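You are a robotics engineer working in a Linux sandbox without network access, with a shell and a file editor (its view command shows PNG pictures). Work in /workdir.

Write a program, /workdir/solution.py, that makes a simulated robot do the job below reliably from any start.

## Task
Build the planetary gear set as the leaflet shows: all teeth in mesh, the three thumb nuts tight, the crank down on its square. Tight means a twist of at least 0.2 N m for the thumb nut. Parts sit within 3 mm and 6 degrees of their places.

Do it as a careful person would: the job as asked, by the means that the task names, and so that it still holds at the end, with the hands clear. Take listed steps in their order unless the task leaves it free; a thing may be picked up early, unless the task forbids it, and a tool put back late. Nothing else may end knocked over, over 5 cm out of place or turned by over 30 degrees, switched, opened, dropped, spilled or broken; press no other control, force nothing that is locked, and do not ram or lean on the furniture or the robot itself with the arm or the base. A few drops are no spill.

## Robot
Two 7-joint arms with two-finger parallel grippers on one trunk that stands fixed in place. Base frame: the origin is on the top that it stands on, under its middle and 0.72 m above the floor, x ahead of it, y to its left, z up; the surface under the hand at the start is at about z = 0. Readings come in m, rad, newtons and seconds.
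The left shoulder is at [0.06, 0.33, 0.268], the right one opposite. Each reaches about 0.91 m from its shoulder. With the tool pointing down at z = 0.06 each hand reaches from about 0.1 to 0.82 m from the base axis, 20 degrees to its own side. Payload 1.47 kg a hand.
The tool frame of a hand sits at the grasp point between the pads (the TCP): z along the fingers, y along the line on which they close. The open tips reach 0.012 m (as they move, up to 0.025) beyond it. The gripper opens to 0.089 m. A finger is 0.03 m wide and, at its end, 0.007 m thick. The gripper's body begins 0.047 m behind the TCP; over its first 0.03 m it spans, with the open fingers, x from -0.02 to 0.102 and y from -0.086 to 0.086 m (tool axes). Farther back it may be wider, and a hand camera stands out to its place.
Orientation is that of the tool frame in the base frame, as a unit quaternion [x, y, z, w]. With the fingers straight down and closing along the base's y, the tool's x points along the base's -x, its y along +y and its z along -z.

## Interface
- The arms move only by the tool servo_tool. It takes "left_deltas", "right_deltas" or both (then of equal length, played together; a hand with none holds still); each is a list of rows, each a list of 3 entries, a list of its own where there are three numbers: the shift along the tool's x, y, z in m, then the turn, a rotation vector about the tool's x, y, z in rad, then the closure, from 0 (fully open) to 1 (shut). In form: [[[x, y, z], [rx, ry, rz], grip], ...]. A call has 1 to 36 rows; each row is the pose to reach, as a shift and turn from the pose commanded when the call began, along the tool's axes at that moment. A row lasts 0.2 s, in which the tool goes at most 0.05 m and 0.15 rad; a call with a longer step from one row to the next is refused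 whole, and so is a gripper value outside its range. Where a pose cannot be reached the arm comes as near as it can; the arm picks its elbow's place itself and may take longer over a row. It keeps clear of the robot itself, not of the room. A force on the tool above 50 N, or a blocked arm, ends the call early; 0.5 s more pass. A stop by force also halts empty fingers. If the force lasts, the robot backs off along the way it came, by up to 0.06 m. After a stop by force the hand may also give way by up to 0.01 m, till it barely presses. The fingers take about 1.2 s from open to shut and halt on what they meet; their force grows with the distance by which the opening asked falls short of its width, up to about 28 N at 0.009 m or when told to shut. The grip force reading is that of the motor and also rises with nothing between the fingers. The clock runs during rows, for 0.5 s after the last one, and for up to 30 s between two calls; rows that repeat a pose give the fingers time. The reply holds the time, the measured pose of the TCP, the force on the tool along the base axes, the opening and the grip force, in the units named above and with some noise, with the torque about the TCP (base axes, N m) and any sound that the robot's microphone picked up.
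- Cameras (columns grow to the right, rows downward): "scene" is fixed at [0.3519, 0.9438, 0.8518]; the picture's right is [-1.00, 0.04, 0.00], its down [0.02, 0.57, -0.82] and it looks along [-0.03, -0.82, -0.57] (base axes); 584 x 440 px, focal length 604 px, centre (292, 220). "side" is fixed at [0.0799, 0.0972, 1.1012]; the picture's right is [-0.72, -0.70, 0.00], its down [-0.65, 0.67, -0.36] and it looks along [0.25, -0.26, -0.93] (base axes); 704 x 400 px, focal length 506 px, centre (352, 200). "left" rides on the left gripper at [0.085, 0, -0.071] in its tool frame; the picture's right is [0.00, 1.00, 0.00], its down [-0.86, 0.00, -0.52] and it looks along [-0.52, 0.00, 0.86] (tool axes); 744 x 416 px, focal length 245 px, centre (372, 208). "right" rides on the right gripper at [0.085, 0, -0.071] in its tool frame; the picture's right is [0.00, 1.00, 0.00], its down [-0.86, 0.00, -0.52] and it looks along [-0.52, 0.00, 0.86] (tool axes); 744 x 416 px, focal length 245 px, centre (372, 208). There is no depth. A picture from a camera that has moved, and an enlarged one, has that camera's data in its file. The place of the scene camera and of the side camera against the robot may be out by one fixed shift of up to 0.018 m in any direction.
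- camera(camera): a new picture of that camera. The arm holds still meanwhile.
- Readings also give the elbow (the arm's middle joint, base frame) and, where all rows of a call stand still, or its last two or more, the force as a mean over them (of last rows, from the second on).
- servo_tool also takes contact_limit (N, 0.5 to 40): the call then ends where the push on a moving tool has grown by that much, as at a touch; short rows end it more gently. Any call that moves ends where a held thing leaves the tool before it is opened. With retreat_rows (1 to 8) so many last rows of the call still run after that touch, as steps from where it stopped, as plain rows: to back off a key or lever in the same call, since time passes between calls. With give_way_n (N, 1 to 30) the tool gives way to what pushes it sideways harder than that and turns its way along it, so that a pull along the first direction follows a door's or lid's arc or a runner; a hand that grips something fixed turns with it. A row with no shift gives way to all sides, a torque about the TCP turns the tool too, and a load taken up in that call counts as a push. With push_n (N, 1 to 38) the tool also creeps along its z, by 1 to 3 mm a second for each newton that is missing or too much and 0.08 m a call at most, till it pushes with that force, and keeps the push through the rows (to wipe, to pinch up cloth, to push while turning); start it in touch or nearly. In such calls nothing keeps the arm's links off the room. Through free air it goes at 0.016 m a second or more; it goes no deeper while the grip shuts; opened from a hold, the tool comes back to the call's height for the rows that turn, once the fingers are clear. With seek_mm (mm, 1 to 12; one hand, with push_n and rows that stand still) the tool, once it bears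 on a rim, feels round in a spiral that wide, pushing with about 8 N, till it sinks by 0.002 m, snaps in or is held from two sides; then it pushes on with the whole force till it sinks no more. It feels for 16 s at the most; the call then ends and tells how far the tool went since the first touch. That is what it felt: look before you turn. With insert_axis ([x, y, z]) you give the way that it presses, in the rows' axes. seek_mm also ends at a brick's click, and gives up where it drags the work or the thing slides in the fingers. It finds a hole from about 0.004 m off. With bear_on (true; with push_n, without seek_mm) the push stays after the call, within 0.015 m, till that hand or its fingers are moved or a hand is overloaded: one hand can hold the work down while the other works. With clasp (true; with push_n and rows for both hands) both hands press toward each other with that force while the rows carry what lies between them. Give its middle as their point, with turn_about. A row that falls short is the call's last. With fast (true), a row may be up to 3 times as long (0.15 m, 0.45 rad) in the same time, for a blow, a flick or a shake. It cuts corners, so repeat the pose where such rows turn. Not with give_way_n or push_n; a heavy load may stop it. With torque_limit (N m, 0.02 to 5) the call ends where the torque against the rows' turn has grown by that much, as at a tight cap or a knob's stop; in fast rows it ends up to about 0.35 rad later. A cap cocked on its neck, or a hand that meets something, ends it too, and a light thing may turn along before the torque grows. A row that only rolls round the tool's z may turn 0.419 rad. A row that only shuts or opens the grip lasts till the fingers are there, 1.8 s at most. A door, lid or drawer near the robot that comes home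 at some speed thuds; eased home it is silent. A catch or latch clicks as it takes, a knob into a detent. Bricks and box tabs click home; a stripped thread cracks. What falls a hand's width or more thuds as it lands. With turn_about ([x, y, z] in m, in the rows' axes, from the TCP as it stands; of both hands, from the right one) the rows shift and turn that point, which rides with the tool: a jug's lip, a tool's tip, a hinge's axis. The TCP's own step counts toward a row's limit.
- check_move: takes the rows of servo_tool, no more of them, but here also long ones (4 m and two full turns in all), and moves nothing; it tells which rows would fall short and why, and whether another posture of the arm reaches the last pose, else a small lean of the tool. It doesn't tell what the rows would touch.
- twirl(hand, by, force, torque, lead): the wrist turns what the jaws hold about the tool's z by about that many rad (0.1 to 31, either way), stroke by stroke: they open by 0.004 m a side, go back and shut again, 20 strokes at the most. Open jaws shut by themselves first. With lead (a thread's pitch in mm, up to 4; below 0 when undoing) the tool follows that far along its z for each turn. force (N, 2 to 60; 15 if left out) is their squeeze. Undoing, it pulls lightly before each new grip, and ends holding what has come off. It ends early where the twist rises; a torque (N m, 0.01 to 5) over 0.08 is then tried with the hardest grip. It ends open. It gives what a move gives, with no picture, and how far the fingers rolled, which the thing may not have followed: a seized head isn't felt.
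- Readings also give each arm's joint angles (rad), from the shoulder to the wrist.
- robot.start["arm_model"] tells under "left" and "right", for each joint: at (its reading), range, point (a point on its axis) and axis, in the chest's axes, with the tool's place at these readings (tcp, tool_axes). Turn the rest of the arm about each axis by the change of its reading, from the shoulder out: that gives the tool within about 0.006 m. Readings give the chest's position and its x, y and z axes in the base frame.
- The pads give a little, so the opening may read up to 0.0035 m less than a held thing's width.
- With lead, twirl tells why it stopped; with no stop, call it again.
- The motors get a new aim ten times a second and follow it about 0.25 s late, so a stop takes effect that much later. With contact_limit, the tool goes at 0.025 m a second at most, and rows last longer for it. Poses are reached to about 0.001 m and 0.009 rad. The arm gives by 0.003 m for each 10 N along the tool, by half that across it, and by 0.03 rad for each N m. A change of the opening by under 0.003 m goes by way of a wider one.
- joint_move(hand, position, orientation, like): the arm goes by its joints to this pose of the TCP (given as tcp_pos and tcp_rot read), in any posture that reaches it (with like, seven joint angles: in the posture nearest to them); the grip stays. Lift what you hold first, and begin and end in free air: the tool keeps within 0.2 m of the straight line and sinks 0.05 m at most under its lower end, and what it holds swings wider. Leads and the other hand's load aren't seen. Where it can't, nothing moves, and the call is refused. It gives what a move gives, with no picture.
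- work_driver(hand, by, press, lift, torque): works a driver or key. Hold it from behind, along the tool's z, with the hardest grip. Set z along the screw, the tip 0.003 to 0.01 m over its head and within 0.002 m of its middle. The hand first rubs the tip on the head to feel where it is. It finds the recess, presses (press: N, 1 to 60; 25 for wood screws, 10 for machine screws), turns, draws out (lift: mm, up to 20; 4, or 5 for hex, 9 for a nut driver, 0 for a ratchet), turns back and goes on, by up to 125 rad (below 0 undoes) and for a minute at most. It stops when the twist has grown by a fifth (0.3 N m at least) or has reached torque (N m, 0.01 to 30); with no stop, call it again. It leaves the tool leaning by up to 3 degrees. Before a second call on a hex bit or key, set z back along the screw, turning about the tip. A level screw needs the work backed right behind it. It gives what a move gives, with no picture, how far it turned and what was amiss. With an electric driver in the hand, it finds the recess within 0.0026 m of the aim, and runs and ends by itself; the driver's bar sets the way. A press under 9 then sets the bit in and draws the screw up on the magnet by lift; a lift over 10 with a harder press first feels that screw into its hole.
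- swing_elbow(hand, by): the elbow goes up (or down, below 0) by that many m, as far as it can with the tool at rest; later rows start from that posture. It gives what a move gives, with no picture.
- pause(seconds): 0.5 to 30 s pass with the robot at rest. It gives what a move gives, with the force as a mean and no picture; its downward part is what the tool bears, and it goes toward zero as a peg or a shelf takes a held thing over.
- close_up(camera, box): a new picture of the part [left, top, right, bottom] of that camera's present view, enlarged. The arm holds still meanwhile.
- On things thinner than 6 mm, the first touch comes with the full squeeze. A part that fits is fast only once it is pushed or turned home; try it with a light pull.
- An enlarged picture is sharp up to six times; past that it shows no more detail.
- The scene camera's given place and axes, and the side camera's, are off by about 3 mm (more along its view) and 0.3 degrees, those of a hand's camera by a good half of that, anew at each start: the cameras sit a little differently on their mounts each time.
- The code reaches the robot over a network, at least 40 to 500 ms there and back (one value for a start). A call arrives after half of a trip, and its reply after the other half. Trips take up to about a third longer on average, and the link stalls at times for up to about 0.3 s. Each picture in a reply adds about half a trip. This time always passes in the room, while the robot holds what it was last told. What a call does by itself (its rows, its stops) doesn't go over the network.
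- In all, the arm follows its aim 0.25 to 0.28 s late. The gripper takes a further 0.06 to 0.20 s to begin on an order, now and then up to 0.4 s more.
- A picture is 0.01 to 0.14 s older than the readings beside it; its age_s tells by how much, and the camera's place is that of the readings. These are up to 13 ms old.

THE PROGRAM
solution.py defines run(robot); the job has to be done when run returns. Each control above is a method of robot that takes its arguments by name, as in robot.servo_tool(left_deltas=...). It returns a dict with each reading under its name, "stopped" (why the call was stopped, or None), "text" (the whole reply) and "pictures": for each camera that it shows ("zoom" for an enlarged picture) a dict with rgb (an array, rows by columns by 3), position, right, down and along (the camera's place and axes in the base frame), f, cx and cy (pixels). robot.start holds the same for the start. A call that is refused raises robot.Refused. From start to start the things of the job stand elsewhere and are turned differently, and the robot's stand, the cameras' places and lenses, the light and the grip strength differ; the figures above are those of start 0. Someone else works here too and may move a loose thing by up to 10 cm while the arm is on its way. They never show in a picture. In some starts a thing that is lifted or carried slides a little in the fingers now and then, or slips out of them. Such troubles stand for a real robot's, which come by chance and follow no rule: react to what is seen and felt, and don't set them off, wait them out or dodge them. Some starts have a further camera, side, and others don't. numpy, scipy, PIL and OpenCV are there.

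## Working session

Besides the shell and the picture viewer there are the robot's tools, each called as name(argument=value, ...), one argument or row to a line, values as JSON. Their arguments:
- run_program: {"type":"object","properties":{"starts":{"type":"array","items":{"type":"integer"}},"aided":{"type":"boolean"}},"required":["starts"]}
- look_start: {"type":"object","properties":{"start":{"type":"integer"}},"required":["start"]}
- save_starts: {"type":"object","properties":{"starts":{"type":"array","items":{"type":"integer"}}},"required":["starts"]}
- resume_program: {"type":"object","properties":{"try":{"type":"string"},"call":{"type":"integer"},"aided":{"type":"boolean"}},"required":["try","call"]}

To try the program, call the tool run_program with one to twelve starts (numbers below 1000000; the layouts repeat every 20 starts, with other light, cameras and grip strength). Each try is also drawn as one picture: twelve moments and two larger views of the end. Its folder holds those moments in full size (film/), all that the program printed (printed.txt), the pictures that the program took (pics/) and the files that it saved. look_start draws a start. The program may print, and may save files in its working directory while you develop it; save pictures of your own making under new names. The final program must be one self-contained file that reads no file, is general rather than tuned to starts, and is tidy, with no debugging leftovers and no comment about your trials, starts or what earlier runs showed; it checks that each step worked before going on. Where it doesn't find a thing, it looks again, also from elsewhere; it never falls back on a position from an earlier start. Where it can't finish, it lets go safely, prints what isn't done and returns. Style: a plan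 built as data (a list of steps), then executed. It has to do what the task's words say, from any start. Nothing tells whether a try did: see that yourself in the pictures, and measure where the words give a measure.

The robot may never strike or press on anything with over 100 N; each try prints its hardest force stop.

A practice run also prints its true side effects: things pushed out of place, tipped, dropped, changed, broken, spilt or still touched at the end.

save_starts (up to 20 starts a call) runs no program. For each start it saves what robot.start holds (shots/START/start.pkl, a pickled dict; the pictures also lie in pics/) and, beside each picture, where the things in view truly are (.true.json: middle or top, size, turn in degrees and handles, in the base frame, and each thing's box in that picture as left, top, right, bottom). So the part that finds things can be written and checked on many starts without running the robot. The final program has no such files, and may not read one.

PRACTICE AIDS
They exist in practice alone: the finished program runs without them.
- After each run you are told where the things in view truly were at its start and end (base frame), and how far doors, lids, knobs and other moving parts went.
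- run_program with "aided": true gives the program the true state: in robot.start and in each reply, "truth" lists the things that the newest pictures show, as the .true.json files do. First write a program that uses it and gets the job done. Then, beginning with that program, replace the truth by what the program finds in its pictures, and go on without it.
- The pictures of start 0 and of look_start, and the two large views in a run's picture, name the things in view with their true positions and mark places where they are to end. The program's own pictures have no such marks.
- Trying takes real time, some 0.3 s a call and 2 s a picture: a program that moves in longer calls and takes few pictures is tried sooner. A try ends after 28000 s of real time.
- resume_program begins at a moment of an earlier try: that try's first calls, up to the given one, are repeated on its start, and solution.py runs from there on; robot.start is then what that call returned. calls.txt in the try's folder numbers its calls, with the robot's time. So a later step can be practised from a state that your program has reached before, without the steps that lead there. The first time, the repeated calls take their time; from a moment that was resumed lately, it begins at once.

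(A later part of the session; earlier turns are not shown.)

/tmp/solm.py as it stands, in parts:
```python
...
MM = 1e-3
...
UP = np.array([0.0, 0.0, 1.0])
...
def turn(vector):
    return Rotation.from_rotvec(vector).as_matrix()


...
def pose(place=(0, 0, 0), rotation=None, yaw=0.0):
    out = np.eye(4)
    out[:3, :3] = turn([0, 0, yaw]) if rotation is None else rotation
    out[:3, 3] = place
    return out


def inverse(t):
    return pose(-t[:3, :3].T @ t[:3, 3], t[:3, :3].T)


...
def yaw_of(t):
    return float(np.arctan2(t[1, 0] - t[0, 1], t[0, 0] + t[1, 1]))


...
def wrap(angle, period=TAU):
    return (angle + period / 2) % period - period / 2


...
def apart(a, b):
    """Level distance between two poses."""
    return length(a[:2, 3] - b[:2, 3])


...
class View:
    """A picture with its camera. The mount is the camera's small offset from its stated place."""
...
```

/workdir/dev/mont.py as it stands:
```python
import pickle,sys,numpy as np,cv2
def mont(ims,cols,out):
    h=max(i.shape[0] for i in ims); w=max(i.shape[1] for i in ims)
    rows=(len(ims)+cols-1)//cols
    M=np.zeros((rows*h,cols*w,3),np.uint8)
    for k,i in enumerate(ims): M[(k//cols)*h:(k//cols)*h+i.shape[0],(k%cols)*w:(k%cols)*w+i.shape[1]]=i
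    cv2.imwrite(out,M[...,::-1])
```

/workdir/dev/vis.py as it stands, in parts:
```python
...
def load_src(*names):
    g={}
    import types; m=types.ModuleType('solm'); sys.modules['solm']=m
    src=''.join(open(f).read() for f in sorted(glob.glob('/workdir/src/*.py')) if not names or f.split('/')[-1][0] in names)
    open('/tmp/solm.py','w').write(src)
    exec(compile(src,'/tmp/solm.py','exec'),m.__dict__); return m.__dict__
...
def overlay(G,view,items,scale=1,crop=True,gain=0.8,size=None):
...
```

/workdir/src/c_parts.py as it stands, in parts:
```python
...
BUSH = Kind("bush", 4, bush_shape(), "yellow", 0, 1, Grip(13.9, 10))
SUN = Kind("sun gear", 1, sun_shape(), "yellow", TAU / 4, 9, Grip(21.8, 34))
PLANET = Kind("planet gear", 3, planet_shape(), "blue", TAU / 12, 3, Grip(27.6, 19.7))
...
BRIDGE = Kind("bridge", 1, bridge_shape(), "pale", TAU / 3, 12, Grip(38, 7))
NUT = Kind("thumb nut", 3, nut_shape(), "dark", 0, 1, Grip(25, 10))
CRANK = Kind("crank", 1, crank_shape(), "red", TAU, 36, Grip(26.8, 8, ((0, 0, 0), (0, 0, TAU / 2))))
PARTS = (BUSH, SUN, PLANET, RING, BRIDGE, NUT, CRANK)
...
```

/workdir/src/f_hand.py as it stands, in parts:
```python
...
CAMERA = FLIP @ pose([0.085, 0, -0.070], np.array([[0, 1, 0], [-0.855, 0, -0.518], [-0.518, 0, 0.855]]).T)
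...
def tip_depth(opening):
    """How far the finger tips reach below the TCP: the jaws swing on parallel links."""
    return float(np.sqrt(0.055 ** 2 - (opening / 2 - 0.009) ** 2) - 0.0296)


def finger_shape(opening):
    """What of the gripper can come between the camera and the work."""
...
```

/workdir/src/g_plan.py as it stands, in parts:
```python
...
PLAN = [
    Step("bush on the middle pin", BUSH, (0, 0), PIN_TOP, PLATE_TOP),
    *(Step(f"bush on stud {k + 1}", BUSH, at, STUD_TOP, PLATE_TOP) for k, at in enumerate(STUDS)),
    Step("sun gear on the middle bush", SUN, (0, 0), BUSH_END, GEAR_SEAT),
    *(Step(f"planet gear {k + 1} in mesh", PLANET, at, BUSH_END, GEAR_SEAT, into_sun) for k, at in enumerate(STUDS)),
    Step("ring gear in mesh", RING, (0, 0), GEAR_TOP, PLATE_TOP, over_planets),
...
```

```bash
cd /workdir; cat src/h_build.py
```

```text
# ---------------------------------------------------------------- the work

CRUISE, HIGH = 0.09, 0.35
SLACK = 0.018
PINCH = 0.007
LOOKOUTS = (("right", 0.37, -0.44), ("right", 0.37, -0.18), ("right", 0.37, 0.1), ("left", 0.37, 0.25), ("left", 0.37, -0.12))


def pinch_point(width):
    """The point between the pads, in the hand's frame, that is brought to a part's grip."""
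    return UP * (PINCH - tip_depth(width))


def grasps(thing, lean):
    """Poses of the hand that pinch the thing, leaning by that much about the line of the jaws."""
    grip = thing.kind.grip
    height = grip.tips * MM + PINCH * np.cos(lean) + 0.009 * abs(np.sin(lean))
    back = pose(rotation=turn([0, lean, 0])) @ pose(-pinch_point(grip.width * MM))
    return [thing.place @ pose([x * MM, y * MM, height], yaw=yaw) @ back for x, y, yaw in grip.choices]


def backed(place, by):
    return place @ pose(UP * by)


class Builder:
    """Knows where everything is and carries out the steps. Built things are kept in the plate's frame."""

    def __init__(self, robot):
        self.robot = robot
        self.hands = {name: Hand(robot, name) for name in ("left", "right")}
        self.plate, self.leaflets, self.loose, self.built = None, [], [], []

    # ---- room to move

    def bodies(self, hand, *without):
        """(shape, pose) of all that stands on the bench."""
        bodies = [(POST, pose()), *((LEAFLET, place) for place in self.leaflets)]
        for other in self.hands.values():
            bodies += [(shape, pose([*other.shoulder, 0])) for shape in (ARM_FOOT, SHOULDER)[:1 if other is hand else 2]]
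        bodies += [(thing.kind.shape, thing.place) for thing in self.loose if thing not in without]
        if self.plate is not None:
            plate = self.plate if hand.plate is None else hand.plate
            bodies += [(PLATE.shape, plate)] * (PLATE not in without)
            bodies += [(thing.kind.shape, plate @ thing.place) for thing in self.built if thing not in without]
        return bodies

    def room(self, hand, places, balls, *without):
        """By how much the spheres keep clear of everything at these poses, beyond each thing's berth."""
        points = np.vstack([apply(place, balls[:, :3]) for place in places])
        radii = np.tile(balls[:, 3], len(places))
        return min((shape.gap(apply(inverse(place), points)) - radii).min() - shape.berth
                   for shape, place in self.bodies(hand, *without))

    def way(self, hand, goal, then=(), height=CRUISE):
        """A clear route to the goal that the arm can follow, and the poses after it too; or None."""
        balls = hand.balls()
        sag = max((place[2, 3] - apply(place, balls[:, :3])[:, 2] + balls[:, 3]).max() for place in (hand.now, goal))
        needed = min(0.002, self.room(hand, [hand.now, goal], balls) - MM)
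        clear = (route for route in hand.routes(goal, height + sag) if self.room(hand, route, balls) > needed)
        return next((route for _, route in zip(range(3), clear) if hand.can_follow([*route, *then])), None)

    def travel(self, hand, goal, route=None, height=CRUISE):
        route = route or self.way(hand, goal, height=height)
        if route is None:
            raise Trouble("there is no clear way")
        self.require(hand, hand.follow(route))

    def require(self, hand, stopped):
        if stopped:
            raise Trouble(stopped)

    def park(self, hand):
        if not hand.parked:
            if hand.now[2, 3] < HIGH - 0.05:
                self.travel(hand, hand.from_polar(0.4, -0.5 * hand.side, HIGH, np.clip(hand.polar(hand.now)[3], 1.5, TAU - 1.5)))
            self.travel(hand, hand.from_polar(0.47, 1.3 * hand.side, HIGH + 0.03, np.pi - hand.side), height=HIGH - 0.03)
            hand.parked = True

    def take_turn(self, hand):
        """Puts the other hand aside and brings this one in over the bench."""
        for other in self.hands.values():
            if other is not hand:
                self.park(other)
        if hand.parked:
            hand.parked = False
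            self.travel(hand, hand.from_polar(0.36, -0.2 * hand.side, HIGH, np.pi), height=HIGH - 0.03)

    # ---- looking

    def survey(self):
        """Looks over the whole bench and finds the leaflets, the plate and the loose parts."""
        views = []
        for name, x, y in LOOKOUTS:
            hand = self.hands[name]
            self.take_turn(hand)
            self.travel(hand, pose([x, y, HIGH], yaw=hand.side * TAU / 4), height=HIGH - 0.03)
            views.append(hand.look())
        self.leaflets = find_leaflets(views)
        found = distinct([thing for view in views for thing in spot(self.screened(view), (PLATE, *PARTS))])
        plates = [thing for thing in found if thing.kind is PLATE]
        if not plates:
            raise Trouble("the plate was not found")
        self.plate = plates[0].place
        self.loose = [thing for kind in PARTS for thing in [thing for thing in found if thing.kind is kind][:kind.count]]
        note("leaflets", *map(six, self.leaflets), "plate", six(self.plate))  #DEV
        for thing in self.loose: note("   ", thing.kind.name, six(thing.place), thing.merit)  #DEV

    def screened(self, view):
        """The view, told to disregard the leaflets, whose pictures show parts too."""
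        view.blocks += [(LEAFLET, place) for place in self.leaflets]
        view.masks = None
        return view

    def calibrate(self, hand):
        """Looks at the plate from three sides to learn where this hand's camera sits and where it finds the plate."""
        views, bearing = [], hand.polar(self.plate)[1]
        for roll in sorted((1.2, np.pi, TAU - 1.2), reverse=bool(hand.polar(hand.now)[3] > np.pi)):
            self.travel(hand, pose(self.plate[:3, 3] + UP * 0.16, yaw=bearing + roll))
            views.append(hand.look(apply(self.plate, PLATE.shape.vertices)))
        others = self.bodies(hand, PLATE)

        def moved(values):
            return nudged(self.plate, np.r_[values[6:8], 0, 0, 0, values[8]])

        fit = fit_edges(lambda values: [(view, nudged(view.stated, values[:6]), PLATE.shape, moved(values), others) for view in views],
                        [2 * MM] * 3 + [0.004] * 3 + [5 * MM] * 2 + [0.03], (6, 4, 2.5, 1.5, 1, 0.7))
        note("calibrate", hand.name, fit.values * 1000, fit.support, fit.count)  #DEV
        if fit.support < 0.4:
            raise Trouble("the plate could not be measured")
        hand.mount, hand.plate = fit.values[:6], moved(fit.values)
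        self.plate = hand.plate

    # ---- picking up

    def choices(self, hand, thing, leans):
        """The grasps that this hand has room for, best first, each with its cost."""
        balls, found = hand_balls(thing.kind.grip.width * MM + SLACK), []
        for lean in leans:
            for grasp in grasps(thing, lean):
                cost = hand.strain(grasp) + hand.strain(backed(grasp, 0.08)) + 3 * abs(lean)
                if cost < np.inf and (apply(grasp, balls[:, :3])[:, 2] - balls[:, 3]).min() > 0:
                    room = self.room(hand, [backed(grasp, by) for by in (0, 0.015, 0.035, 0.06, 0.09)], balls, thing)
                    if room > 0:
                        found.append((cost + 2 * max(0.0, 1 - room / 0.015), grasp))
        return sorted(found, key=lambda choice: choice[0])

    def approach(self, thing):
        """Brings a hand over the thing; returns the hand and its grasp."""
        for leans in ((0.0,), (-0.35, 0.35, -0.6, 0.6, 0.87)):
            offers = [(hand, self.choices(hand, thing, leans)) for hand in self.hands.values()]
            for hand, choices in sorted((offer for offer in offers if offer[1]), key=lambda offer: offer[1][0][0] + 0.7 * offer[0].parked):
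                self.take_turn(hand)
                if hand.plate is None:
                    self.calibrate(hand)
                for cost, grasp in choices[:30]:
                    hover = backed(grasp, max(0.06, CRUISE + 0.015 - grasp[2, 3]) / max(0.8, grasp[2, 2]))
                    route = self.way(hand, hover, line(hover, grasp))
                    if route:
                        note("   approach", hand.name, six(grasp), cost, len(route))  #DEV
                        hand.aim_jaws(FULL_OPENING if len(leans) == 1 else thing.kind.grip.width * MM + SLACK)
                        self.travel(hand, hover, route)
                        return hand, grasp
        raise Trouble(f"no hand can get at the {thing.kind.name}")

    def pick(self, thing):
        kind, width = thing.kind, thing.kind.grip.width * MM
        hand, grasp = self.approach(thing)
        view = self.screened(hand.look())
        starts = [thing.place] + [other.place for other in spot(view, [kind]) if apart(other.place, thing.place) < 0.015]
        thing.place, fit = max((refit([view], kind.shape, start, self.bodies(hand, thing), (5, 3, 2, 1.2, 0.8)) for start in starts),
                               key=lambda trial: trial[1].support)
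        note("   seen", six(thing.place), fit.support, len(starts))  #DEV
        if fit.support < 0.4:
            raise Trouble(f"the {kind.name} is no longer there")
        lean = hand.polar(grasp)[5]
        grasp = self.nearest_grasp(thing, lean, grasp)
        above = backed(grasp, 2 * kind.shape.middle[2] - kind.grip.tips * MM + 0.008 if kind is not SUN else 0.025)
        hand.aim_jaws(width + SLACK)
        self.require(hand, hand.go(above))
        view = hand.look(apply(thing.place, kind.shape.vertices))
        thing.place, fit = refit([view], kind.shape, thing.place, self.bodies(hand, thing), (2.5, 1.5, 1, 0.6))
        note("   close", six(thing.place), fit.values * 1000, fit.support, fit.count)  #DEV
        if fit.support < 0.35:
            raise Trouble(f"the {kind.name} has moved")
        grasp = self.nearest_grasp(thing, lean, grasp)
        self.require(hand, hand.go(grasp, 4 * MM, contact_limit=5))
        hand.settle(grasp, pinch_point(width), 0.6 * MM)
        hand.set_jaws(0)
        note("   gripped", six(inverse(grasp) @ hand.now), hand.opening * 1000, hand.reading("force"), hand.reading("grip_force"))  #DEV
        if not -0.005 < hand.opening - width < 0.003:
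            raise Trouble(f"the jaws missed the {kind.name}")
        held = inverse(hand.now) @ thing.place
        held[1, 3] = (inverse(grasp) @ thing.place)[1, 3]
        self.loose.remove(thing)
        hand.load = Thing(kind, held)
        self.require(hand, hand.go(backed(hand.now, 0.04), 0.015))
        return hand

    def nearest_grasp(self, thing, lean, wanted):
        if thing.kind.grip.choices is Grip.choices:
            thing = Thing(thing.kind, pose(thing.place[:3, 3], yaw=yaw_of(wanted)))
        return min(grasps(thing, lean), key=lambda grasp: apart(grasp, wanted) + 0.05 * abs(wrap(yaw_of(grasp) - yaw_of(wanted))))

    # ---- fitting

    def seats(self, hand, step):
        """Poses of the hand with its load in the step's place, best first."""
        yaw, period = step.turned(self.built, step.at)
        balls, found = hand_balls(hand.opening + SLACK), []
        for angle in np.arange(yaw, yaw + TAU - 0.01, period or TAU / 24):
            goal = hand.plate @ pose(np.r_[step.at, step.seat] * MM, yaw=angle) @ inverse(hand.load.place)
            twist = abs(hand.polar(goal)[3] - (np.pi if step.screwed else hand.polar(hand.now)[3]))
            cost = hand.strain(goal) + (1 if step.screwed else 0.1) * twist
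            if cost < np.inf:
                found.append((cost + 4 * max(0.0, 1 - self.room(hand, [goal], balls) / 0.008), goal))
        return [goal for _, goal in sorted(found, key=lambda choice: choice[0])]

    def measure(self, hand):
        """Finds, from the same spot, how the load sits in the hand and where the plate is."""
        load, now = hand.load, hand.now
        pivot = pose(pinch_point(hand.opening))
        view = hand.look(apply(now @ load.place, load.kind.shape.vertices))

        def held(values):
            return nudged(pivot, values) @ inverse(pivot) @ load.place

        fit = fit_edges(lambda values: [(view, view.frame, load.kind.shape, now @ held(values), ())],
                        [3 * MM, 0.7 * MM, 3 * MM, 0.03, 0.12, 0.06], (3, 2, 1.2, 0.8, 0.5, 0.4))
        note("   in hand", fit.values[:3] * 1000, np.degrees(fit.values[3:]), fit.support, fit.count, fit.spread * 1000)  #DEV
        if fit.support < 0.35:
            raise Trouble(f"the {load.kind.name} can't be made out in the hand")
        load.place = held(fit.values)
        self.check_plate(hand, hand.look())

    def check_plate(self, hand, view):
        others = self.bodies(hand, PLATE) + ([(hand.load.kind.shape, hand.now @ hand.load.place)] if hand.load else [])

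        def moved(values):
            return nudged(hand.plate, np.r_[values[:3], 0, 0, values[3]])

        fit = fit_edges(lambda values: [(view, view.frame, PLATE.shape, moved(values), others)], [1.5 * MM] * 3 + [0.01], (3, 2, 1.2, 0.8))
        note("   plate", fit.values * 1000, fit.support, fit.count, six(moved(fit.values)))  #DEV
        if fit.support > 0.4:
            hand.plate = moved(fit.values)

    def seat_of(self, hand, step):
        """The pose of the hand that has its load in the step's place with the least turning."""
        yaw, period = step.turned(self.built, step.at)
        present = yaw_of(inverse(hand.plate) @ hand.now @ hand.load.place)
        yaw = present + wrap(yaw - present, period) if period else present
        return hand.plate @ pose(np.r_[step.at, step.seat] * MM, yaw=yaw) @ inverse(hand.load.place)

    def offset(self, hand, step):
        """Where the load's underside is, from the step's place."""
        return apply(inverse(hand.plate) @ hand.now, hand.load.place[:3, 3]) - np.r_[step.at, step.seat] * MM

    def fit_part(self, hand, step):
        for goal in self.seats(hand, step)[:6]:
            hover = shifted(goal, UP * (CRUISE - step.seat * MM))
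            route = self.way(hand, hover, line(hover, goal))
            if route:
                self.travel(hand, hover, route)
                break
        else:
            raise Trouble("the hand can't get to the place")
        for attempt in range(3):
            self.measure(hand)
            goal = self.seat_of(hand, step)
            ready = shifted(goal, UP * (step.entry - step.seat + 3) * MM)
            if ready[2, 3] < hand.now[2, 3] - 0.02:
                self.require(hand, hand.go(shifted(ready, UP * (hand.now[2, 3] - ready[2, 3]))))
            self.require(hand, hand.go(ready, 5 * MM, contact_limit=6))
            hand.settle(ready, hand.load.place[:3, 3], 0.35 * MM)
            note("   ready", self.offset(hand, step) * 1000, six(inverse(goal) @ hand.now)[3:], hand.reading("force"), hand.reading("joint angles"))  #DEV
            for limit in (6, 10):
                hand.go(shifted(goal, -UP * 3 * MM), 2 * MM, contact_limit=limit)
                left = self.offset(hand, step)
                note("   down", left * 1000, hand.reading("force"), hand.reading("wrist_torque"), hand.opening * 1000)  #DEV
                if left[2] < 1.2 * MM or step.screwed:
                    break
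            if step.screwed:
                self.tighten(hand, step)
                break
            if left[2] < 1.5 * MM:
                break
            self.require(hand, hand.go(shifted(hand.now, UP * (CRUISE - step.seat * MM - left[2])), 0.01))
        else:
            raise Trouble(f"the {step.kind.name} does not go on")
        thing = Thing(step.kind, pose(np.r_[step.at, step.seat] * MM, yaw=yaw_of(inverse(hand.plate) @ hand.now @ hand.load.place)))
        hand.set_jaws(step.kind.grip.width * MM + SLACK * 0.6)
        hand.load = None
        self.built.append(thing)
        self.require(hand, hand.go(shifted(hand.now, UP * 0.04), 0.015))
        hand.aim_jaws(FULL_OPENING)
        self.require(hand, hand.go(shifted(hand.now, UP * (0.15 - hand.now[2, 3]))))
        self.inspect(hand)

    def tighten(self, hand, step):
        for _ in range(4):
            hand.reply = self.robot.twirl(hand=hand.name, by=31, lead=1.0, torque=0.3)
            note("   twirl", hand.reply["stopped"], hand.reply["text"][:1200], self.offset(hand, step) * 1000)  #DEV
            if hand.reply["stopped"] or "twist" in hand.reply["text"]:
                break

    def inspect(self, hand):
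        """Measures how the built parts stand and are turned."""
        view = hand.look(apply(hand.plate, PLATE.shape.vertices))
        self.check_plate(hand, view)
        for thing in self.built:
            if thing.kind.period or thing is self.built[-1]:
                place, fit = refit([view], thing.kind.shape, hand.plate @ thing.place, self.bodies(hand, thing), (2.5, 1.5, 1, 0.7))
                note("     built", thing.kind.name, six(inverse(hand.plate) @ place), fit.values * 1000, fit.support, fit.count)  #DEV
                if fit.support > 0.35:
                    thing.place = inverse(hand.plate) @ place

    def carry_out(self, step):
        note("STEP", step.name, max(hand.reply["clock"] for hand in self.hands.values()))  #DEV
        things = [thing for thing in self.loose if thing.kind is step.kind]
        if not things:
            raise Trouble(f"no {step.kind.name} was found")
        active = next(hand for hand in self.hands.values() if not hand.parked)
        self.fit_part(self.pick(min(things, key=lambda thing: active.strain(pose(thing.place[:3, 3], yaw=np.pi)))), step)


def run(robot):
    builder, todo = Builder(robot), list(PLAN)
    try:
        builder.survey()
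        while todo:
            builder.carry_out(todo[0])
            todo.pop(0)
    except (Trouble, robot.Refused) as trouble:
        note("TROUBLE", trouble)  #DEV
        print(f"Stopped because {trouble}. Not done: {', '.join(step.name for step in todo)}.")
```

```bash
cd /workdir; cat dev/vis.py; cat dev/geo.py | head -80; ls runs/013_start5 runs/013_start5/pics | head -30; ls runs/013_start5/pics | wc -l; grep -n -A12 "STEP crank" runs/013_start5/log.txt | cut -c1-220; grep twirl runs/013_start0/log.txt | head -3 | cut -c1-1300
```

```text
import sys,glob,pickle,json; sys.path.insert(0,'/workdir/dev')
from mont import mont
def load_src(*names):
    g={}
    import types; m=types.ModuleType('solm'); sys.modules['solm']=m
    src=''.join(open(f).read() for f in sorted(glob.glob('/workdir/src/*.py')) if not names or f.split('/')[-1][0] in names)
    open('/tmp/solm.py','w').write(src)
    exec(compile(src,'/tmp/solm.py','exec'),m.__dict__); return m.__dict__
import numpy as np, cv2
np.set_printoptions(precision=3,suppress=True,linewidth=170)
def overlay(G,view,items,scale=1,crop=True,gain=0.8,size=None):
    im=(255*(view.rgb/255.)**gain).astype(np.uint8); allp=[]
    for it in items:
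        shape,place=it[:2]; others=it[2] if len(it)>2 else ()
        p,t=G['visible_edges'](view,shape,place,others)
        allp.append(view.project(G['apply'](place,p))[0])
    uv=np.vstack(allp); x0=y0=0
    if crop and len(uv):
        x0,y0=np.maximum(uv.min(0)-15,0).astype(int); x1,y1=(uv.max(0)+15).astype(int); im=im[y0:y1,x0:x1]
    if size: scale=min(size[0]/im.shape[1],size[1]/im.shape[0])
    im=cv2.resize(im,None,fx=scale,fy=scale,interpolation=cv2.INTER_CUBIC)
    for u in uv: cv2.circle(im,tuple((((u-[x0,y0])+0.5)*scale*16-8).astype(int)),14,(255,0,255),-1,cv2.LINE_AA,4)
    return im[::-1,::-1]
from vis import *
G=load_src('a','b','d','f'); globals().update({k:v for k,v in G.items() if not k.startswith('__')})
def teeth(s,d):
    tooth=[(d['root']-0.5,-d['w0']),(d['rm'],-d['wm']),(d['tip'],-d['wt']),(d['tip'],d['wt']),(d['rm'],d['wm']),(d['root']-0.5,d['w0'])]
    for k in range(12): s.prism(spun(tooth,k*TAU/12),0,d['h'],sides=(0,1,2,3,4),uprights=(2,3))
    return s
B={}
B['bush']=(dict(rf=11.25,hf=2.5,r=7,zc=33.5,rt=5.7,h=36,rb=3.4),lambda d:Shape(1.0).lathe([(d['rf'],0),(d['rf'],d['hf'])]).lathe([(d['r'],d['hf']),(d['r'],d['zc']),(d['rt'],d['h'])]).circle(d['rb'],d['h']))
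gd=dict(root=19,w0=1.7,rm=22.5,wm=2.2,tip=27.6,wt=.75,h=17,hh=18,rh=14,zh=32)
B['planet']=(dict(gd,rb=7.5),lambda d:teeth(Shape(1.4),d).lathe([(d['root'],0),(d['root'],d['hh'])]).lathe([(d['rh'],d['hh']),(d['rh'],d['zh'])]).circle(d['rb'],d['zh']))
B['sun']=(dict(gd,rs=11,zs=50,sq=6,top=66),lambda d:teeth(Shape(1.4),d).lathe([(d['root'],0),(d['root'],d['hh'])]).lathe([(d['rh'],d['hh']),(d['rh'],d['zh'])]).lathe([(d['rs'],d['zh']),(d['rs'],d['zs'])]).prism(box(-d['sq'],d['sq'],-d['sq'],d['sq']),d['zs'],d['top']))
B['nut']=(dict(rc=9.5,zc=8,r=12.7,h=22,rb=3.2),lambda d:Shape(1.0).lathe([(d['rc'],0),(d['rc'],d['zc'])]).lathe([(d['r'],d['zc']),(d['r'],d['h'])]).circle(d['rb'],d['h']))
def ring(d):
    s=Shape(2.5).circle(d['ro'],0).circle(d['ro'],d['h']).circle(d['root'],d['h'])
    c,n=np.cos(TAU/72),np.sin(TAU/72)
    for k in range(36):
        s.prism(spun([(d['root'],d['w0']),(d['tip'],d['wt']),(d['tip'],-d['wt']),(d['root'],-d['w0'])],k*TAU/36),0,d['ht'],sides=(0,1,2),uprights=(1,2))
        w=spun([(d['root']*c,-d['root']*n),(d['ro']*c,-d['ro']*n),(d['ro']*c,d['ro']*n),(d['root']*c,d['root']*n)],k*TAU/36); s.solid(w*1.001,w*1.001,0,d['h'])
    return s
B['ring']=(dict(ro=85.5,root=77,tip=68.5,w0=3.2,wt=1.1,h=24,ht=23),ring)
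def bridge(d):
    s=Shape(1.4).lathe([(d['rh'],0),(d['rh'],d['h'])]).circle(d['rb'],d['h'])
    for k in range(3):
        at=d['R']*heading(k*TAU/3)[:2]
        s.prism(spun(box(15,44,-d['w'],d['w']),k*TAU/3),0,d['t'],sides=(0,2),uprights=()).lathe([(d['re'],0),(d['re'],d['t'])],at).circle(d['rk'],d['t'],at)
    return s
B['bridge']=(dict(rh=18.5,h=16,rb=11.7,R=48,w=9,t=6,re=10.5,rk=3.5),bridge)
B['crank']=(dict(rh=13,h=28,w=6.5,z0=20,z1=27.5,end=48,xk=41,rk=6.5,zk=46,rkt=4.5,top=50,xw=-26,rw=9,zw0=20,zw1=35),lambda d:Shape(1.2).lathe([(d['rh'],0),(d['rh'],d['h'])]).prism(box(d['xw'],d['end'],-d['w'],d['w']),d['z0'],d['z1'],sides=(0,1,2),uprights=(1,2)).lathe([(d['rk'],d['z1']),(d['rk'],d['zk']),(d['rkt'],d['top'])],np.array([d['xk'],0])).lathe([(d['rw'],d['zw0']),(d['rw'],d['zw1'])],np.array([d['xw'],0])))
def plate(d):
    s=Shape(4).prism(box(-d['a'],d['a'],-d['a'],d['a']),0,d['t'],uprights=()); s.spacing=1.5
    s.lathe([(d['r'],d['t']),(d['r'],d['zc'])])
    for k in range(3): s.lathe([(d['r'],d['t']),(d['r'],d['zs'])],d['R']*heading(k*TAU/3)[:2])
    for k in range(4): s.circle(d['rs'],d['t'],spun([d['s'],d['s']],k*TAU/4))
    return s
B['plate']=(dict(a=95,t=10,r=3,zc=40,zs=68,R=48,s=86,rs=4),plate)
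def dimfit(items,dims,mounts,reaches=(3,2,1.4,1,.7,.5,.5),fixed=(),fixmount=False):
    # items: list of dict(kind,pose(x,y,yaw),views[(View,mountkey)])
    keys=[(k,n) for k in dims for n in dims[k] if (k,n) not in fixed and n not in fixed]; mk=list(mounts)
    for reach in reaches:
        N=len(keys)+3*len(items)+6*len(mk); H=np.zeros((N,N)); g=np.zeros(N); rep=[]
        sh={k:B[k][1](dims[k]) for k in dims}
        dsh={(k,n):B[k][1]({**dims[k],n:dims[k][n]+1e-4}) for k,n in keys}
        for i,it in enumerate(items):
            x,y,a=it['pose']; P=pose([x,y,0],yaw=a); s=sh[it['kind']]
            for v,m in it['views']:
                v.mount=mounts[m]; eye=apply(inverse(P),v.frame[:3,3]); ap,at=s.edges(eye)
                vp,vt=visible_edges(v,s,P)
                if len(vp)<10: continue
                from scipy.spatial import cKDTree
                idx=cKDTree(np.c_[ap,at*1e-3]).query(np.c_[vp,vt*1e-3])[1]
                px,nr,gr,w=match_edges(v,apply(P,vp),vt@P[:3,:3].T,reach*MM)
                f=lambda pts,P_,fr:((v.project(apply(P_,pts),fr)[0]-px)*nr).sum(1)*gr/MM
                r=f(vp,P,v.frame); J=np.zeros((len(r),N))
                for j,kn in enumerate(keys):
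                    if kn[0]==it['kind']:
                        p2=dsh[kn].edges(eye)[0]
                        if len(p2)==len(ap): J[:,j]=(f(p2[idx],P,v.frame)-r)/1e-4
                o=len(keys)+3*i
                for j,dd in enumerate(([1e-6,0,0],[0,1e-6,0],[0,0,1e-6/0.03])):
                    J[:,o+j]=(f(vp,pose([x+dd[0],y+dd[1],0],yaw=a+dd[2]),v.frame)-r)/1e-3
                o=len(keys)+3*len(items)+6*mk.index(m)
                if not fixmount:
                  for j in range(6):
                    dd=np.zeros(6); dd[j]=1e-6 if j<3 else 1e-5
                    J[:,o+j]=(f(vp,P,nudged(v.stated,mounts[m]+dd))-r)/1e-3
                ns=np.maximum(.22*reach,.4*gr/MM); W=w/(1+(r/ns)**2)**1.5/ns**2*(reach*.22)**2
                H+=J.T@(J*W[:,None]); g+=J.T@(W*r); rep.append((it['kind'],round(float(np.mean((abs(r)<.4)*np.minimum(1,3*w))),2)))
        st=-1.3*np.linalg.solve(H+np.eye(N)*0.3,g)
        for j,(k,n) in enumerate(keys): dims[k][n]+=st[j]
        for i,it in enumerate(items): o=len(keys)+3*i; it['pose']=np.array(it['pose'])+st[o:o+3]*[1e-3,1e-3,1e-3/0.03]
        for i,m in enumerate(mk): o=len(keys)+3*len(items)+6*i; mounts[m]=mounts[m]+st[o:o+6]*([1e-3]*3+[1e-2]*3)
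    print(rep)
    for k in dims: print(k,{n:round(float(x),2) for n,x in dims[k].items()})
    for m in mounts: print(m,mounts[m]*1000)
    for it in items: print(it['kind'],it['pose'][:2]*1000,np.degrees(it['pose'][2]))
def show(items,dims,out,n=2,cols=4,size=(380,380)):
    ims=[]
    for it in items:
        x,y,a=it['pose']
        for v,m in it['views'][:n]: ims.append(overlay(G,v,[(B[it['kind']][1](dims[it['kind']]),pose([x,y,0],yaw=a))],size=size))
runs/013_start5:
calls.txt
film
film.png
log.txt
pics
printed.txt
solution.py

runs/013_start5/pics:
000_left.json
000_left.png
000_right.json
000_right.png
000_scene.json
000_scene.png
000_side.json
000_side.png
007_right.json
007_right.png
011_right.json
011_right.png
014_right.json
014_right.png
023_left.json
023_left.png
026_left.json
026_left.png
030_zoom.json
030_zoom.png
172
655:STEP crank down on the square 950.6
656-   approach right [ 535.8  -487.03   33.22    0.      0.   -170.97] 0.002 9
657-      ODD {"right joints allow a turn about the tool's z of": [4.189, -2.618]}
658-   seen [ 536.06 -485.9    -0.      0.      0.   -170.63] 0.593 2
659-      ODD {"right joints allow a turn about the tool's z of": [4.189, -3.316]}
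660-   close [ 536.45 -485.47   -0.      0.      0.   -170.64] [ 0.39  0.43 -0.13] 0.612 464
661-      ODD {"right joints allow a turn about the tool's z of": [4.189, -3.316]}
662-      ODD {"right joints allow a turn about the tool's z of": [4.189, -3.316]}
663-      ODD {"right joints allow a turn about the tool's z of": [4.189, -3.316]}
664-   gripped [-0.24  0.07  0.38  0.32 -0.26 -0.07] 26.9 [-0.7, -0.3, 0.0] 27.8
665-      ODD {"right joints allow a turn about the tool's z of": [4.189, -3.316]}
666-      ODD {"right joints allow a turn about the tool's z of": [3.665, -2.443]}
667-   in hand [-2.6  -0.12  2.6 ] [ 0.48  1.23 -0.14] 0.56 327 [0.3  0.09 0.26 8.37 6.04 1.85]
   twirl None clock: 538.3
   twirl None clock: 599.8
   twirl the twist at the wrist rose to the torque asked for clock: 634.3
```

View /workdir/start0/pics/000_scene.png

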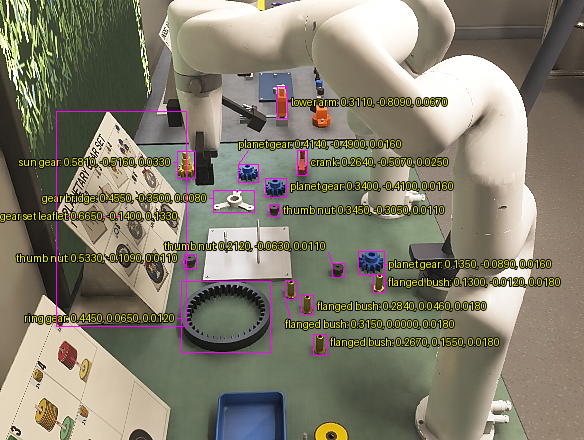

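```bash
cd /workdir; ls runs/013_start5/pics/*.png | tail -8; ls runs/013_start0/pics/*.png | tail -6;  ls runs/013_start12/pics/*.png | tail -6; cat runs/013_start5/pics/030_zoom.json; cat dev/mont.py; tail -22 runs/013_start5/log.txt | grep -v ODD | cut -c1-200; grep -A22 "twirl the twist" runs/013_start0/log.txt | head -24 | cut -c1-250
```

```text
runs/013_start5/pics/416_right.png
runs/013_start5/pics/431_zoom.png
runs/013_start5/pics/434_right.png
runs/013_start5/pics/436_zoom.png
runs/013_start5/pics/444_zoom.png
runs/013_start5/pics/445_right.png
runs/013_start5/pics/454_zoom.png
runs/013_start5/pics/455_right.png
runs/013_start0/pics/447_zoom.png
runs/013_start0/pics/450_right.png
runs/013_start0/pics/452_zoom.png
runs/013_start0/pics/463_zoom.png
runs/013_start0/pics/464_right.png
runs/013_start0/pics/474_zoom.png
runs/013_start12/pics/443_zoom.png
runs/013_start12/pics/446_right.png
runs/013_start12/pics/448_zoom.png
runs/013_start12/pics/457_zoom.png
runs/013_start12/pics/458_right.png
runs/013_start12/pics/469_zoom.png
{"position": [0.3207, -0.1631, 0.2282], "right": [-0.2521, 0.9677, -0.0046], "down": [0.831, 0.2189, 0.5114], "along": [0.4959, 0.125, -0.8594], "f": 384.7, "cx": 344.1, "cy": 320.4, "age_s": 0.029}import pickle,sys,numpy as np,cv2
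def mont(ims,cols,out):
    h=max(i.shape[0] for i in ims); w=max(i.shape[1] for i in ims)
    rows=(len(ims)+cols-1)//cols
    M=np.zeros((rows*h,cols*w,3),np.uint8)
    for k,i in enumerate(ims): M[(k//cols)*h:(k//cols)*h+i.shape[0],(k%cols)*w:(k%cols)*w+i.shape[1]]=i
    cv2.imwrite(out,M[...,::-1])
   gripped [-0.24  0.07  0.38  0.32 -0.26 -0.07] 26.9 [-0.7, -0.3, 0.0] 27.8
   in hand [-2.6  -0.12  2.6 ] [ 0.48  1.23 -0.14] 0.56 327 [0.3  0.09 0.26 8.37 6.04 1.85]
   plate [-0.28 -0.77  0.09  0.53] 0.855 138 [ 406.2  -141.     -0.11    0.      0.     -0.06]
   ready [-0.04 -0.3  18.86] [-0.42  0.23 -0.01] [0.0, -0.6, 0.5] [0.251, -0.059, 0.244, 2.464, 0.017, 0.761, -0.539]
   down [ 0.63  0.39 18.77] [0.2, -0.3, 0.7] [0.01, 0.02, 0.03] 26.9
   down [ 0.47  0.49 18.75] [-0.3, -0.1, 0.9] [0.02, -0.03, -0.04] 26.9
   in hand [-2.56  0.2   1.4 ] [-0.16  2.8   0.05] 0.597 326 [0.27 0.1  0.26 8.94 6.06 1.41]
   plate [-0.26  0.06 -0.02  0.15] 0.826 132 [ 405.94 -140.94   -0.12    0.      0.     -0.05]
TROUBLE stopped in row 2 (right hand): the force on the tool changed by as much as was asked; the commanded pose now lies on the row's line, as far along as the tool got
   twirl the twist at the wrist rose to the torque asked for clock: 634.3
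left_tcp_pos: [0.1884, 0.7816, 0.3849]
left_tcp_rot: [0.989, 0.147, 0.001, -0.002]
left_force: [0.2, -0.7, -0.3]
left_mean force: [0.11, 0.06, -0.02]
left_wrist_torque: [0.0, 0.0, 0.0]
left_opening: 0.0889
left_grip_force: 0.0
left_joint angles: [0.164, -0.091, -1.389, 1.606, -0.091, 1.55, -0.929]
left_elbow: [0.0528, 0.3863, 0.5592]
right_tcp_pos: [0.4541, -0.1396, 0.0865]
right_tcp_rot: [0.809, 0.588, 0.0, -0.003]
right_force: [0.1, 0.5, -1.0]
right_mean force: [-0.13, -0.04, -0.08]
right_wrist_torque: [-0.02, -0.01, -0.01]
right_opening: 0.0385
right_grip_force: 0.0
right_joint angles: [0.164, 0.126, 0.283, 2.347, -0.049, 0.675, -0.773]
right_elbow: [0.1409, -0.3, 0.5518]
chest position: [0.0, -0.0003, 0.2678]
chest axes: [[1.0, 0.0, 0.0], [0.0, 1.0, 0.0], [0.0, 0.0, 1.0]]
fingers rolled: 3.613
strokes: 4
--
```

```bash
cd /workdir; cat > /tmp/m1.py <<'E'
from vis import *
fs=['013_start5/pics/436_zoom','013_start5/pics/444_zoom','013_start5/pics/454_zoom','013_start0/pics/452_zoom','013_start0/pics/463_zoom','013_start12/pics/457_zoom']
ims=[cv2.imread(f'/workdir/runs/{f}.png')[::-1,::-1,::-1] for f in fs]
mont(ims,2,'/tmp/m.png')
E
PYTHONPATH=dev python /tmp/m1.py; grep -A26 "twirl the twist" runs/013_start0/log.txt | sed -n 22,28p | cut -c1-400; sed -n 425,460p runs/013_start5/calls.txt | cut -c1-150
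```

```text
fingers rolled: 3.613
strokes: 4
stopped: the twist at the wrist rose to the torque asked for [ 0.17  0.12 -2.22]
      ODD {"right joints allow a turn about the tool's z of": [3.84, -2.269]}
      ODD {"right joints allow a turn about the tool's z of": [3.84, -2.269]}
      ODD {"right joints allow a turn about the tool's z of": [3.84, -2.094]}
--Traceback (most recent call last):
  File "/tmp/m1.py", line 1, in <module>
    from vis import *
  File "/workdir/dev/vis.py", line 2, in <module>
    from mont import mont
  File "/workdir/dev/mont.py", line 1, in <module>
    import pickle,sys,numpy as np,cv2
ModuleNotFoundError: No module named 'cv2'
```

View /tmp/m.png

```text
The path /tmp/m.png does not exist. Please provide a valid path.
```

View /tmp/m.png

```text
The path /tmp/m.png does not exist. Please provide a valid path.
```

View /tmp/m.png

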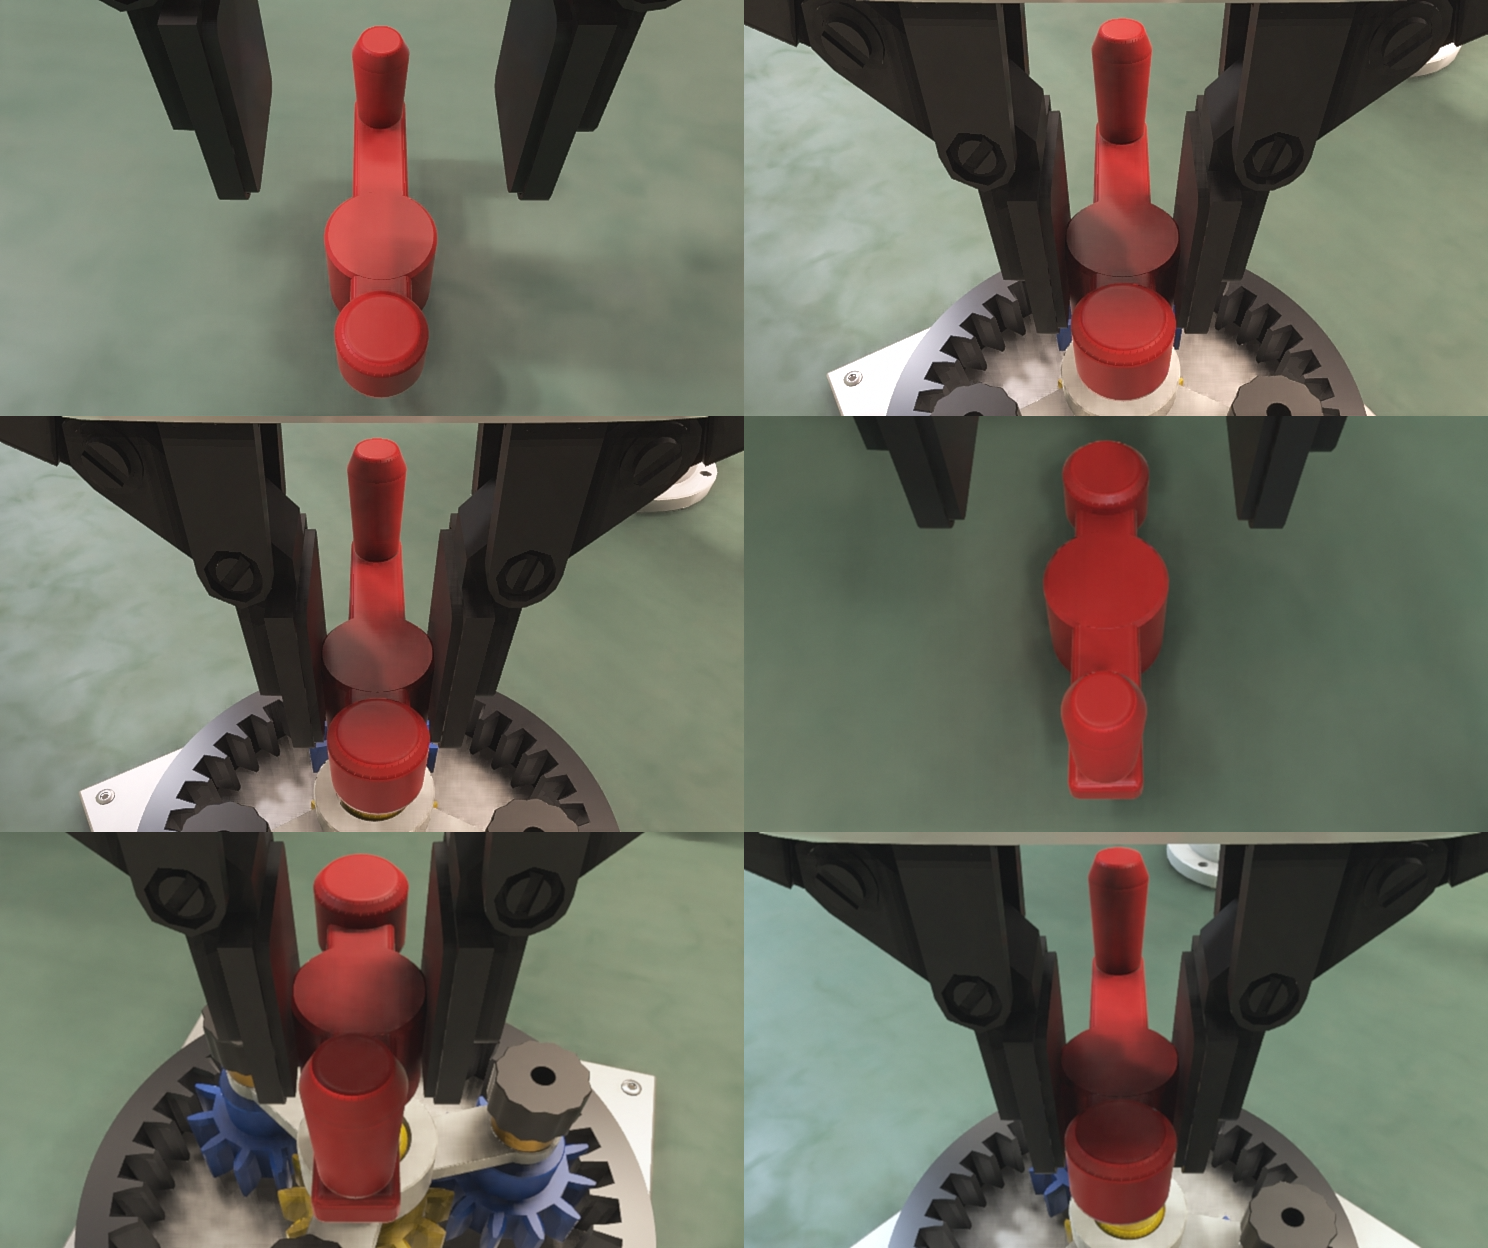

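```bash
cd /workdir; cat > dev/inhand.py <<'E'
from vis import *
import re
G=load_src('a','b','c','d','e','f','g'); globals().update({k:v for k,v in G.items() if not k.startswith('__')})
def pic(path):
    d=json.load(open(path+'.json')); d['rgb']=cv2.imread(path+'.png')[...,::-1].copy(); return d
def nums(s): return [float(x) for x in re.findall(r'-?\d+\.?\d*',s)]
def dataset(runs):
    out=[]
    for r in runs:
        L=[l for l in open(f'/workdir/runs/{r}/log.txt') if re.match(r'STEP|calibrate|   (approach|close|gripped|in hand)|     built',l)]
        Z=sorted(glob.glob(f'/workdir/runs/{r}/pics/*_zoom.png')); Z=[z[:-4] for z in Z]; zi=0; mounts={}; lastb=False
        for l in L:
            if l.startswith('     built'):
                if not lastb: zi+=1
                lastb=True; continue
            lastb=False
            if l.startswith('STEP'): kind=next(s.kind for s in PLAN if l[5:].startswith(s.name)); first=True
            elif l.startswith('calibrate'): mounts[l.split()[1]]=np.array(nums(l)[:6])/1000; zi+=3
            elif l.startswith('   approach'): hand=l.split()[1]; gy=np.radians(nums(l)[5])
            elif l.startswith('   close'): n=nums(l); P=pose(np.array(n[:3])*MM,yaw=np.radians(n[5])); vc=View(pic(Z[zi]),mounts[hand]); zi+=1
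            elif l.startswith('   gripped'): n=nums(l); off=pose(np.array(n[:3])*MM,turn(np.radians([n[3],n[4],0]))@turn(UP*np.radians(n[5]))); op=n[6]*MM
            elif l.startswith('   in hand'):
                v=View(pic(Z[zi]),mounts[hand]); zi+=1
                if not first: continue
                first=False
                now=v.stated@inverse(CAMERA); v.blocks=[(finger_shape(op),now)]
                vc.blocks=[(finger_shape(kind.grip.width*MM+0.018),vc.stated@inverse(CAMERA))]
                back=pose(-UP*(0.007-tip_depth(kind.grip.width*MM)))
                Q=pose(P[:3,3],yaw=gy) if len(kind.grip.choices)==24 else P
                gs=[Q@pose([x*MM,y*MM,kind.grip.tips*MM+0.007],yaw=a)@back for x,y,a in kind.grip.choices]
                g=min(gs,key=lambda g:abs(wrap(yaw_of(g)-gy))+20*apart(g,vc.stated@inverse(CAMERA)))
                held=inverse(g@off)@P; held[1,3]=(inverse(g)@P)[1,3]
                out.append(dict(run=r,kind=kind,close=vc,P=P,view=v,now=now,held=held,op=op,fit=nums(l)[:7]))
    return out
if __name__=='__main__':
    D=dataset(['013_start0','013_start5','013_start12'])
    for k in PARTS:
        for d in D:
            if d['kind'] is k: print(k.name,d['run'],d['fit'])
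    ims=[]
    for k in (BUSH,SUN,PLANET,BRIDGE,NUT,CRANK):
        d=[d for d in D if d['kind'] is k and d['run']=='013_start5'][0]
        ims.append(overlay(G,d['view'],[(k.shape,d['now']@d['held'])],size=(520,620)))
    mont(ims,3,'/tmp/m.png')
E
./py dev/inhand.py
```

```text
bush 013_start0 [-0.02, 0.68, 0.14, -0.87, -0.02, -0.07, 0.785]
bush 013_start0 [0.18, -0.31, 0.8, -0.55, 0.2, 0.02, 0.814]
bush 013_start0 [-0.05, 0.09, 0.23, -0.15, 0.22, -0.01, 0.833]
bush 013_start0 [-0.01, 0.77, -0.25, -0.96, 0.09, -0.04, 0.758]
bush 013_start5 [-1.04, 0.79, 0.52, -0.48, 0.19, -0.41, 0.823]
bush 013_start5 [-0.24, 0.45, 0.63, -0.22, 0.18, 0.07, 0.832]
bush 013_start5 [-0.01, 0.39, 0.06, -0.83, -0.05, 0.04, 0.83]
bush 013_start5 [-0.21, 0.17, 0.32, 0.13, 0.47, -0.03, 0.825]
bush 013_start12 [-0.57, -0.6, -0.04, 0.22, -0.57, -0.06, 0.822]
bush 013_start12 [0.37, -0.59, 0.32, 0.31, -0.34, 0.02, 0.804]
bush 013_start12 [-0.08, -0.86, -0.42, 0.68, 0.03, 0.17, 0.821]
bush 013_start12 [-0.23, -0.58, 0.88, 0.68, 0.27, -0.2, 0.804]
sun gear 013_start0 [1.28, 0.09, -1.07, 0.21, 0.57, -0.11, 0.78]
sun gear 013_start5 [0.66, 0.7, -0.91, -0.3, 0.46, 0.12, 0.785]
sun gear 013_start12 [0.71, 0.27, -0.8, 0.04, 0.51, -0.17, 0.808]
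planet gear 013_start0 [1.08, 0.26, -0.88, 0.09, 0.84, 0.04, 0.758]
planet gear 013_start0 [0.76, 0.78, -1.02, -0.21, 0.75, -0.13, 0.801]
planet gear 013_start0 [0.74, -0.31, -1.21, 0.11, 0.97, -0.06, 0.827]
planet gear 013_start5 [1.12, 0.75, -0.73, -0.05, 1.01, -0.02, 0.877]
planet gear 013_start5 [1.39, -0.41, -0.72, 0.18, 0.89, -0.02, 0.815]
planet gear 013_start5 [1.17, 0.58, -0.55, 0.21, 1.05, 0.05, 0.834]
planet gear 013_start12 [-0.79, -1.46, -1.36, 0.07, 1.24, 0.41, 0.886]
planet gear 013_start12 [0.72, -0.71, -0.76, -0.15, 0.9, -0.25, 0.854]
planet gear 013_start12 [1.39, 0.3, -0.71, 0.18, 0.62, -0.04, 0.822]
ring gear 013_start0 [0.04, 0.5, 0.0, 0.07, 0.14, 0.28, 0.717]
ring gear 013_start5 [-0.93, 0.0, 0.25, -0.06, 0.21, 0.14, 0.706]
ring gear 013_start12 [0.47, -0.92, 0.4, -0.06, 0.22, 0.62, 0.702]
bridge 013_start0 [-0.66, -0.03, -0.49, -0.04, 0.07, 0.11, 0.768]
bridge 013_start5 [0.15, -0.41, 0.13, 0.03, -0.02, -0.04, 0.837]
bridge 013_start12 [0.23, 0.72, -0.05, 0.04, 0.15, -0.04, 0.807]
thumb nut 013_start0 [0.93, -0.23, -1.43, -0.08, 0.35, -0.01, 0.785]
thumb nut 013_start0 [1.18, -0.41, -0.67, 0.3, 1.07, -0.14, 0.875]
thumb nut 013_start0 [0.45, -0.02, -0.67, -0.07, 0.86, 0.0, 0.827]
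thumb nut 013_start5 [1.05, 0.3, -0.58, 0.29, 0.41, -0.04, 0.808]
thumb nut 013_start5 [0.61, -0.09, -0.61, -0.01, 1.34, -0.01, 0.849]
thumb nut 013_start5 [-0.14, -0.1, -0.94, -0.06, 1.06, 0.02, 0.816]
thumb nut 013_start12 [0.16, 0.25, -0.38, 0.07, 1.15, 0.01, 0.786]
thumb nut 013_start12 [0.5, 0.83, -0.58, 0.18, 1.14, 0.02, 0.857]
thumb nut 013_start12 [-0.35, -0.05, -0.03, -0.29, 1.12, -0.0, 0.805]
crank 013_start0 [-0.39, -0.18, 0.78, -0.18, 0.11, -0.03, 0.564]
crank 013_start5 [-2.6, -0.12, 2.6, 0.48, 1.23, -0.14, 0.56]
crank 013_start12 [-0.2, -0.02, 3.09, 0.28, 0.18, 0.59, 0.465]
```

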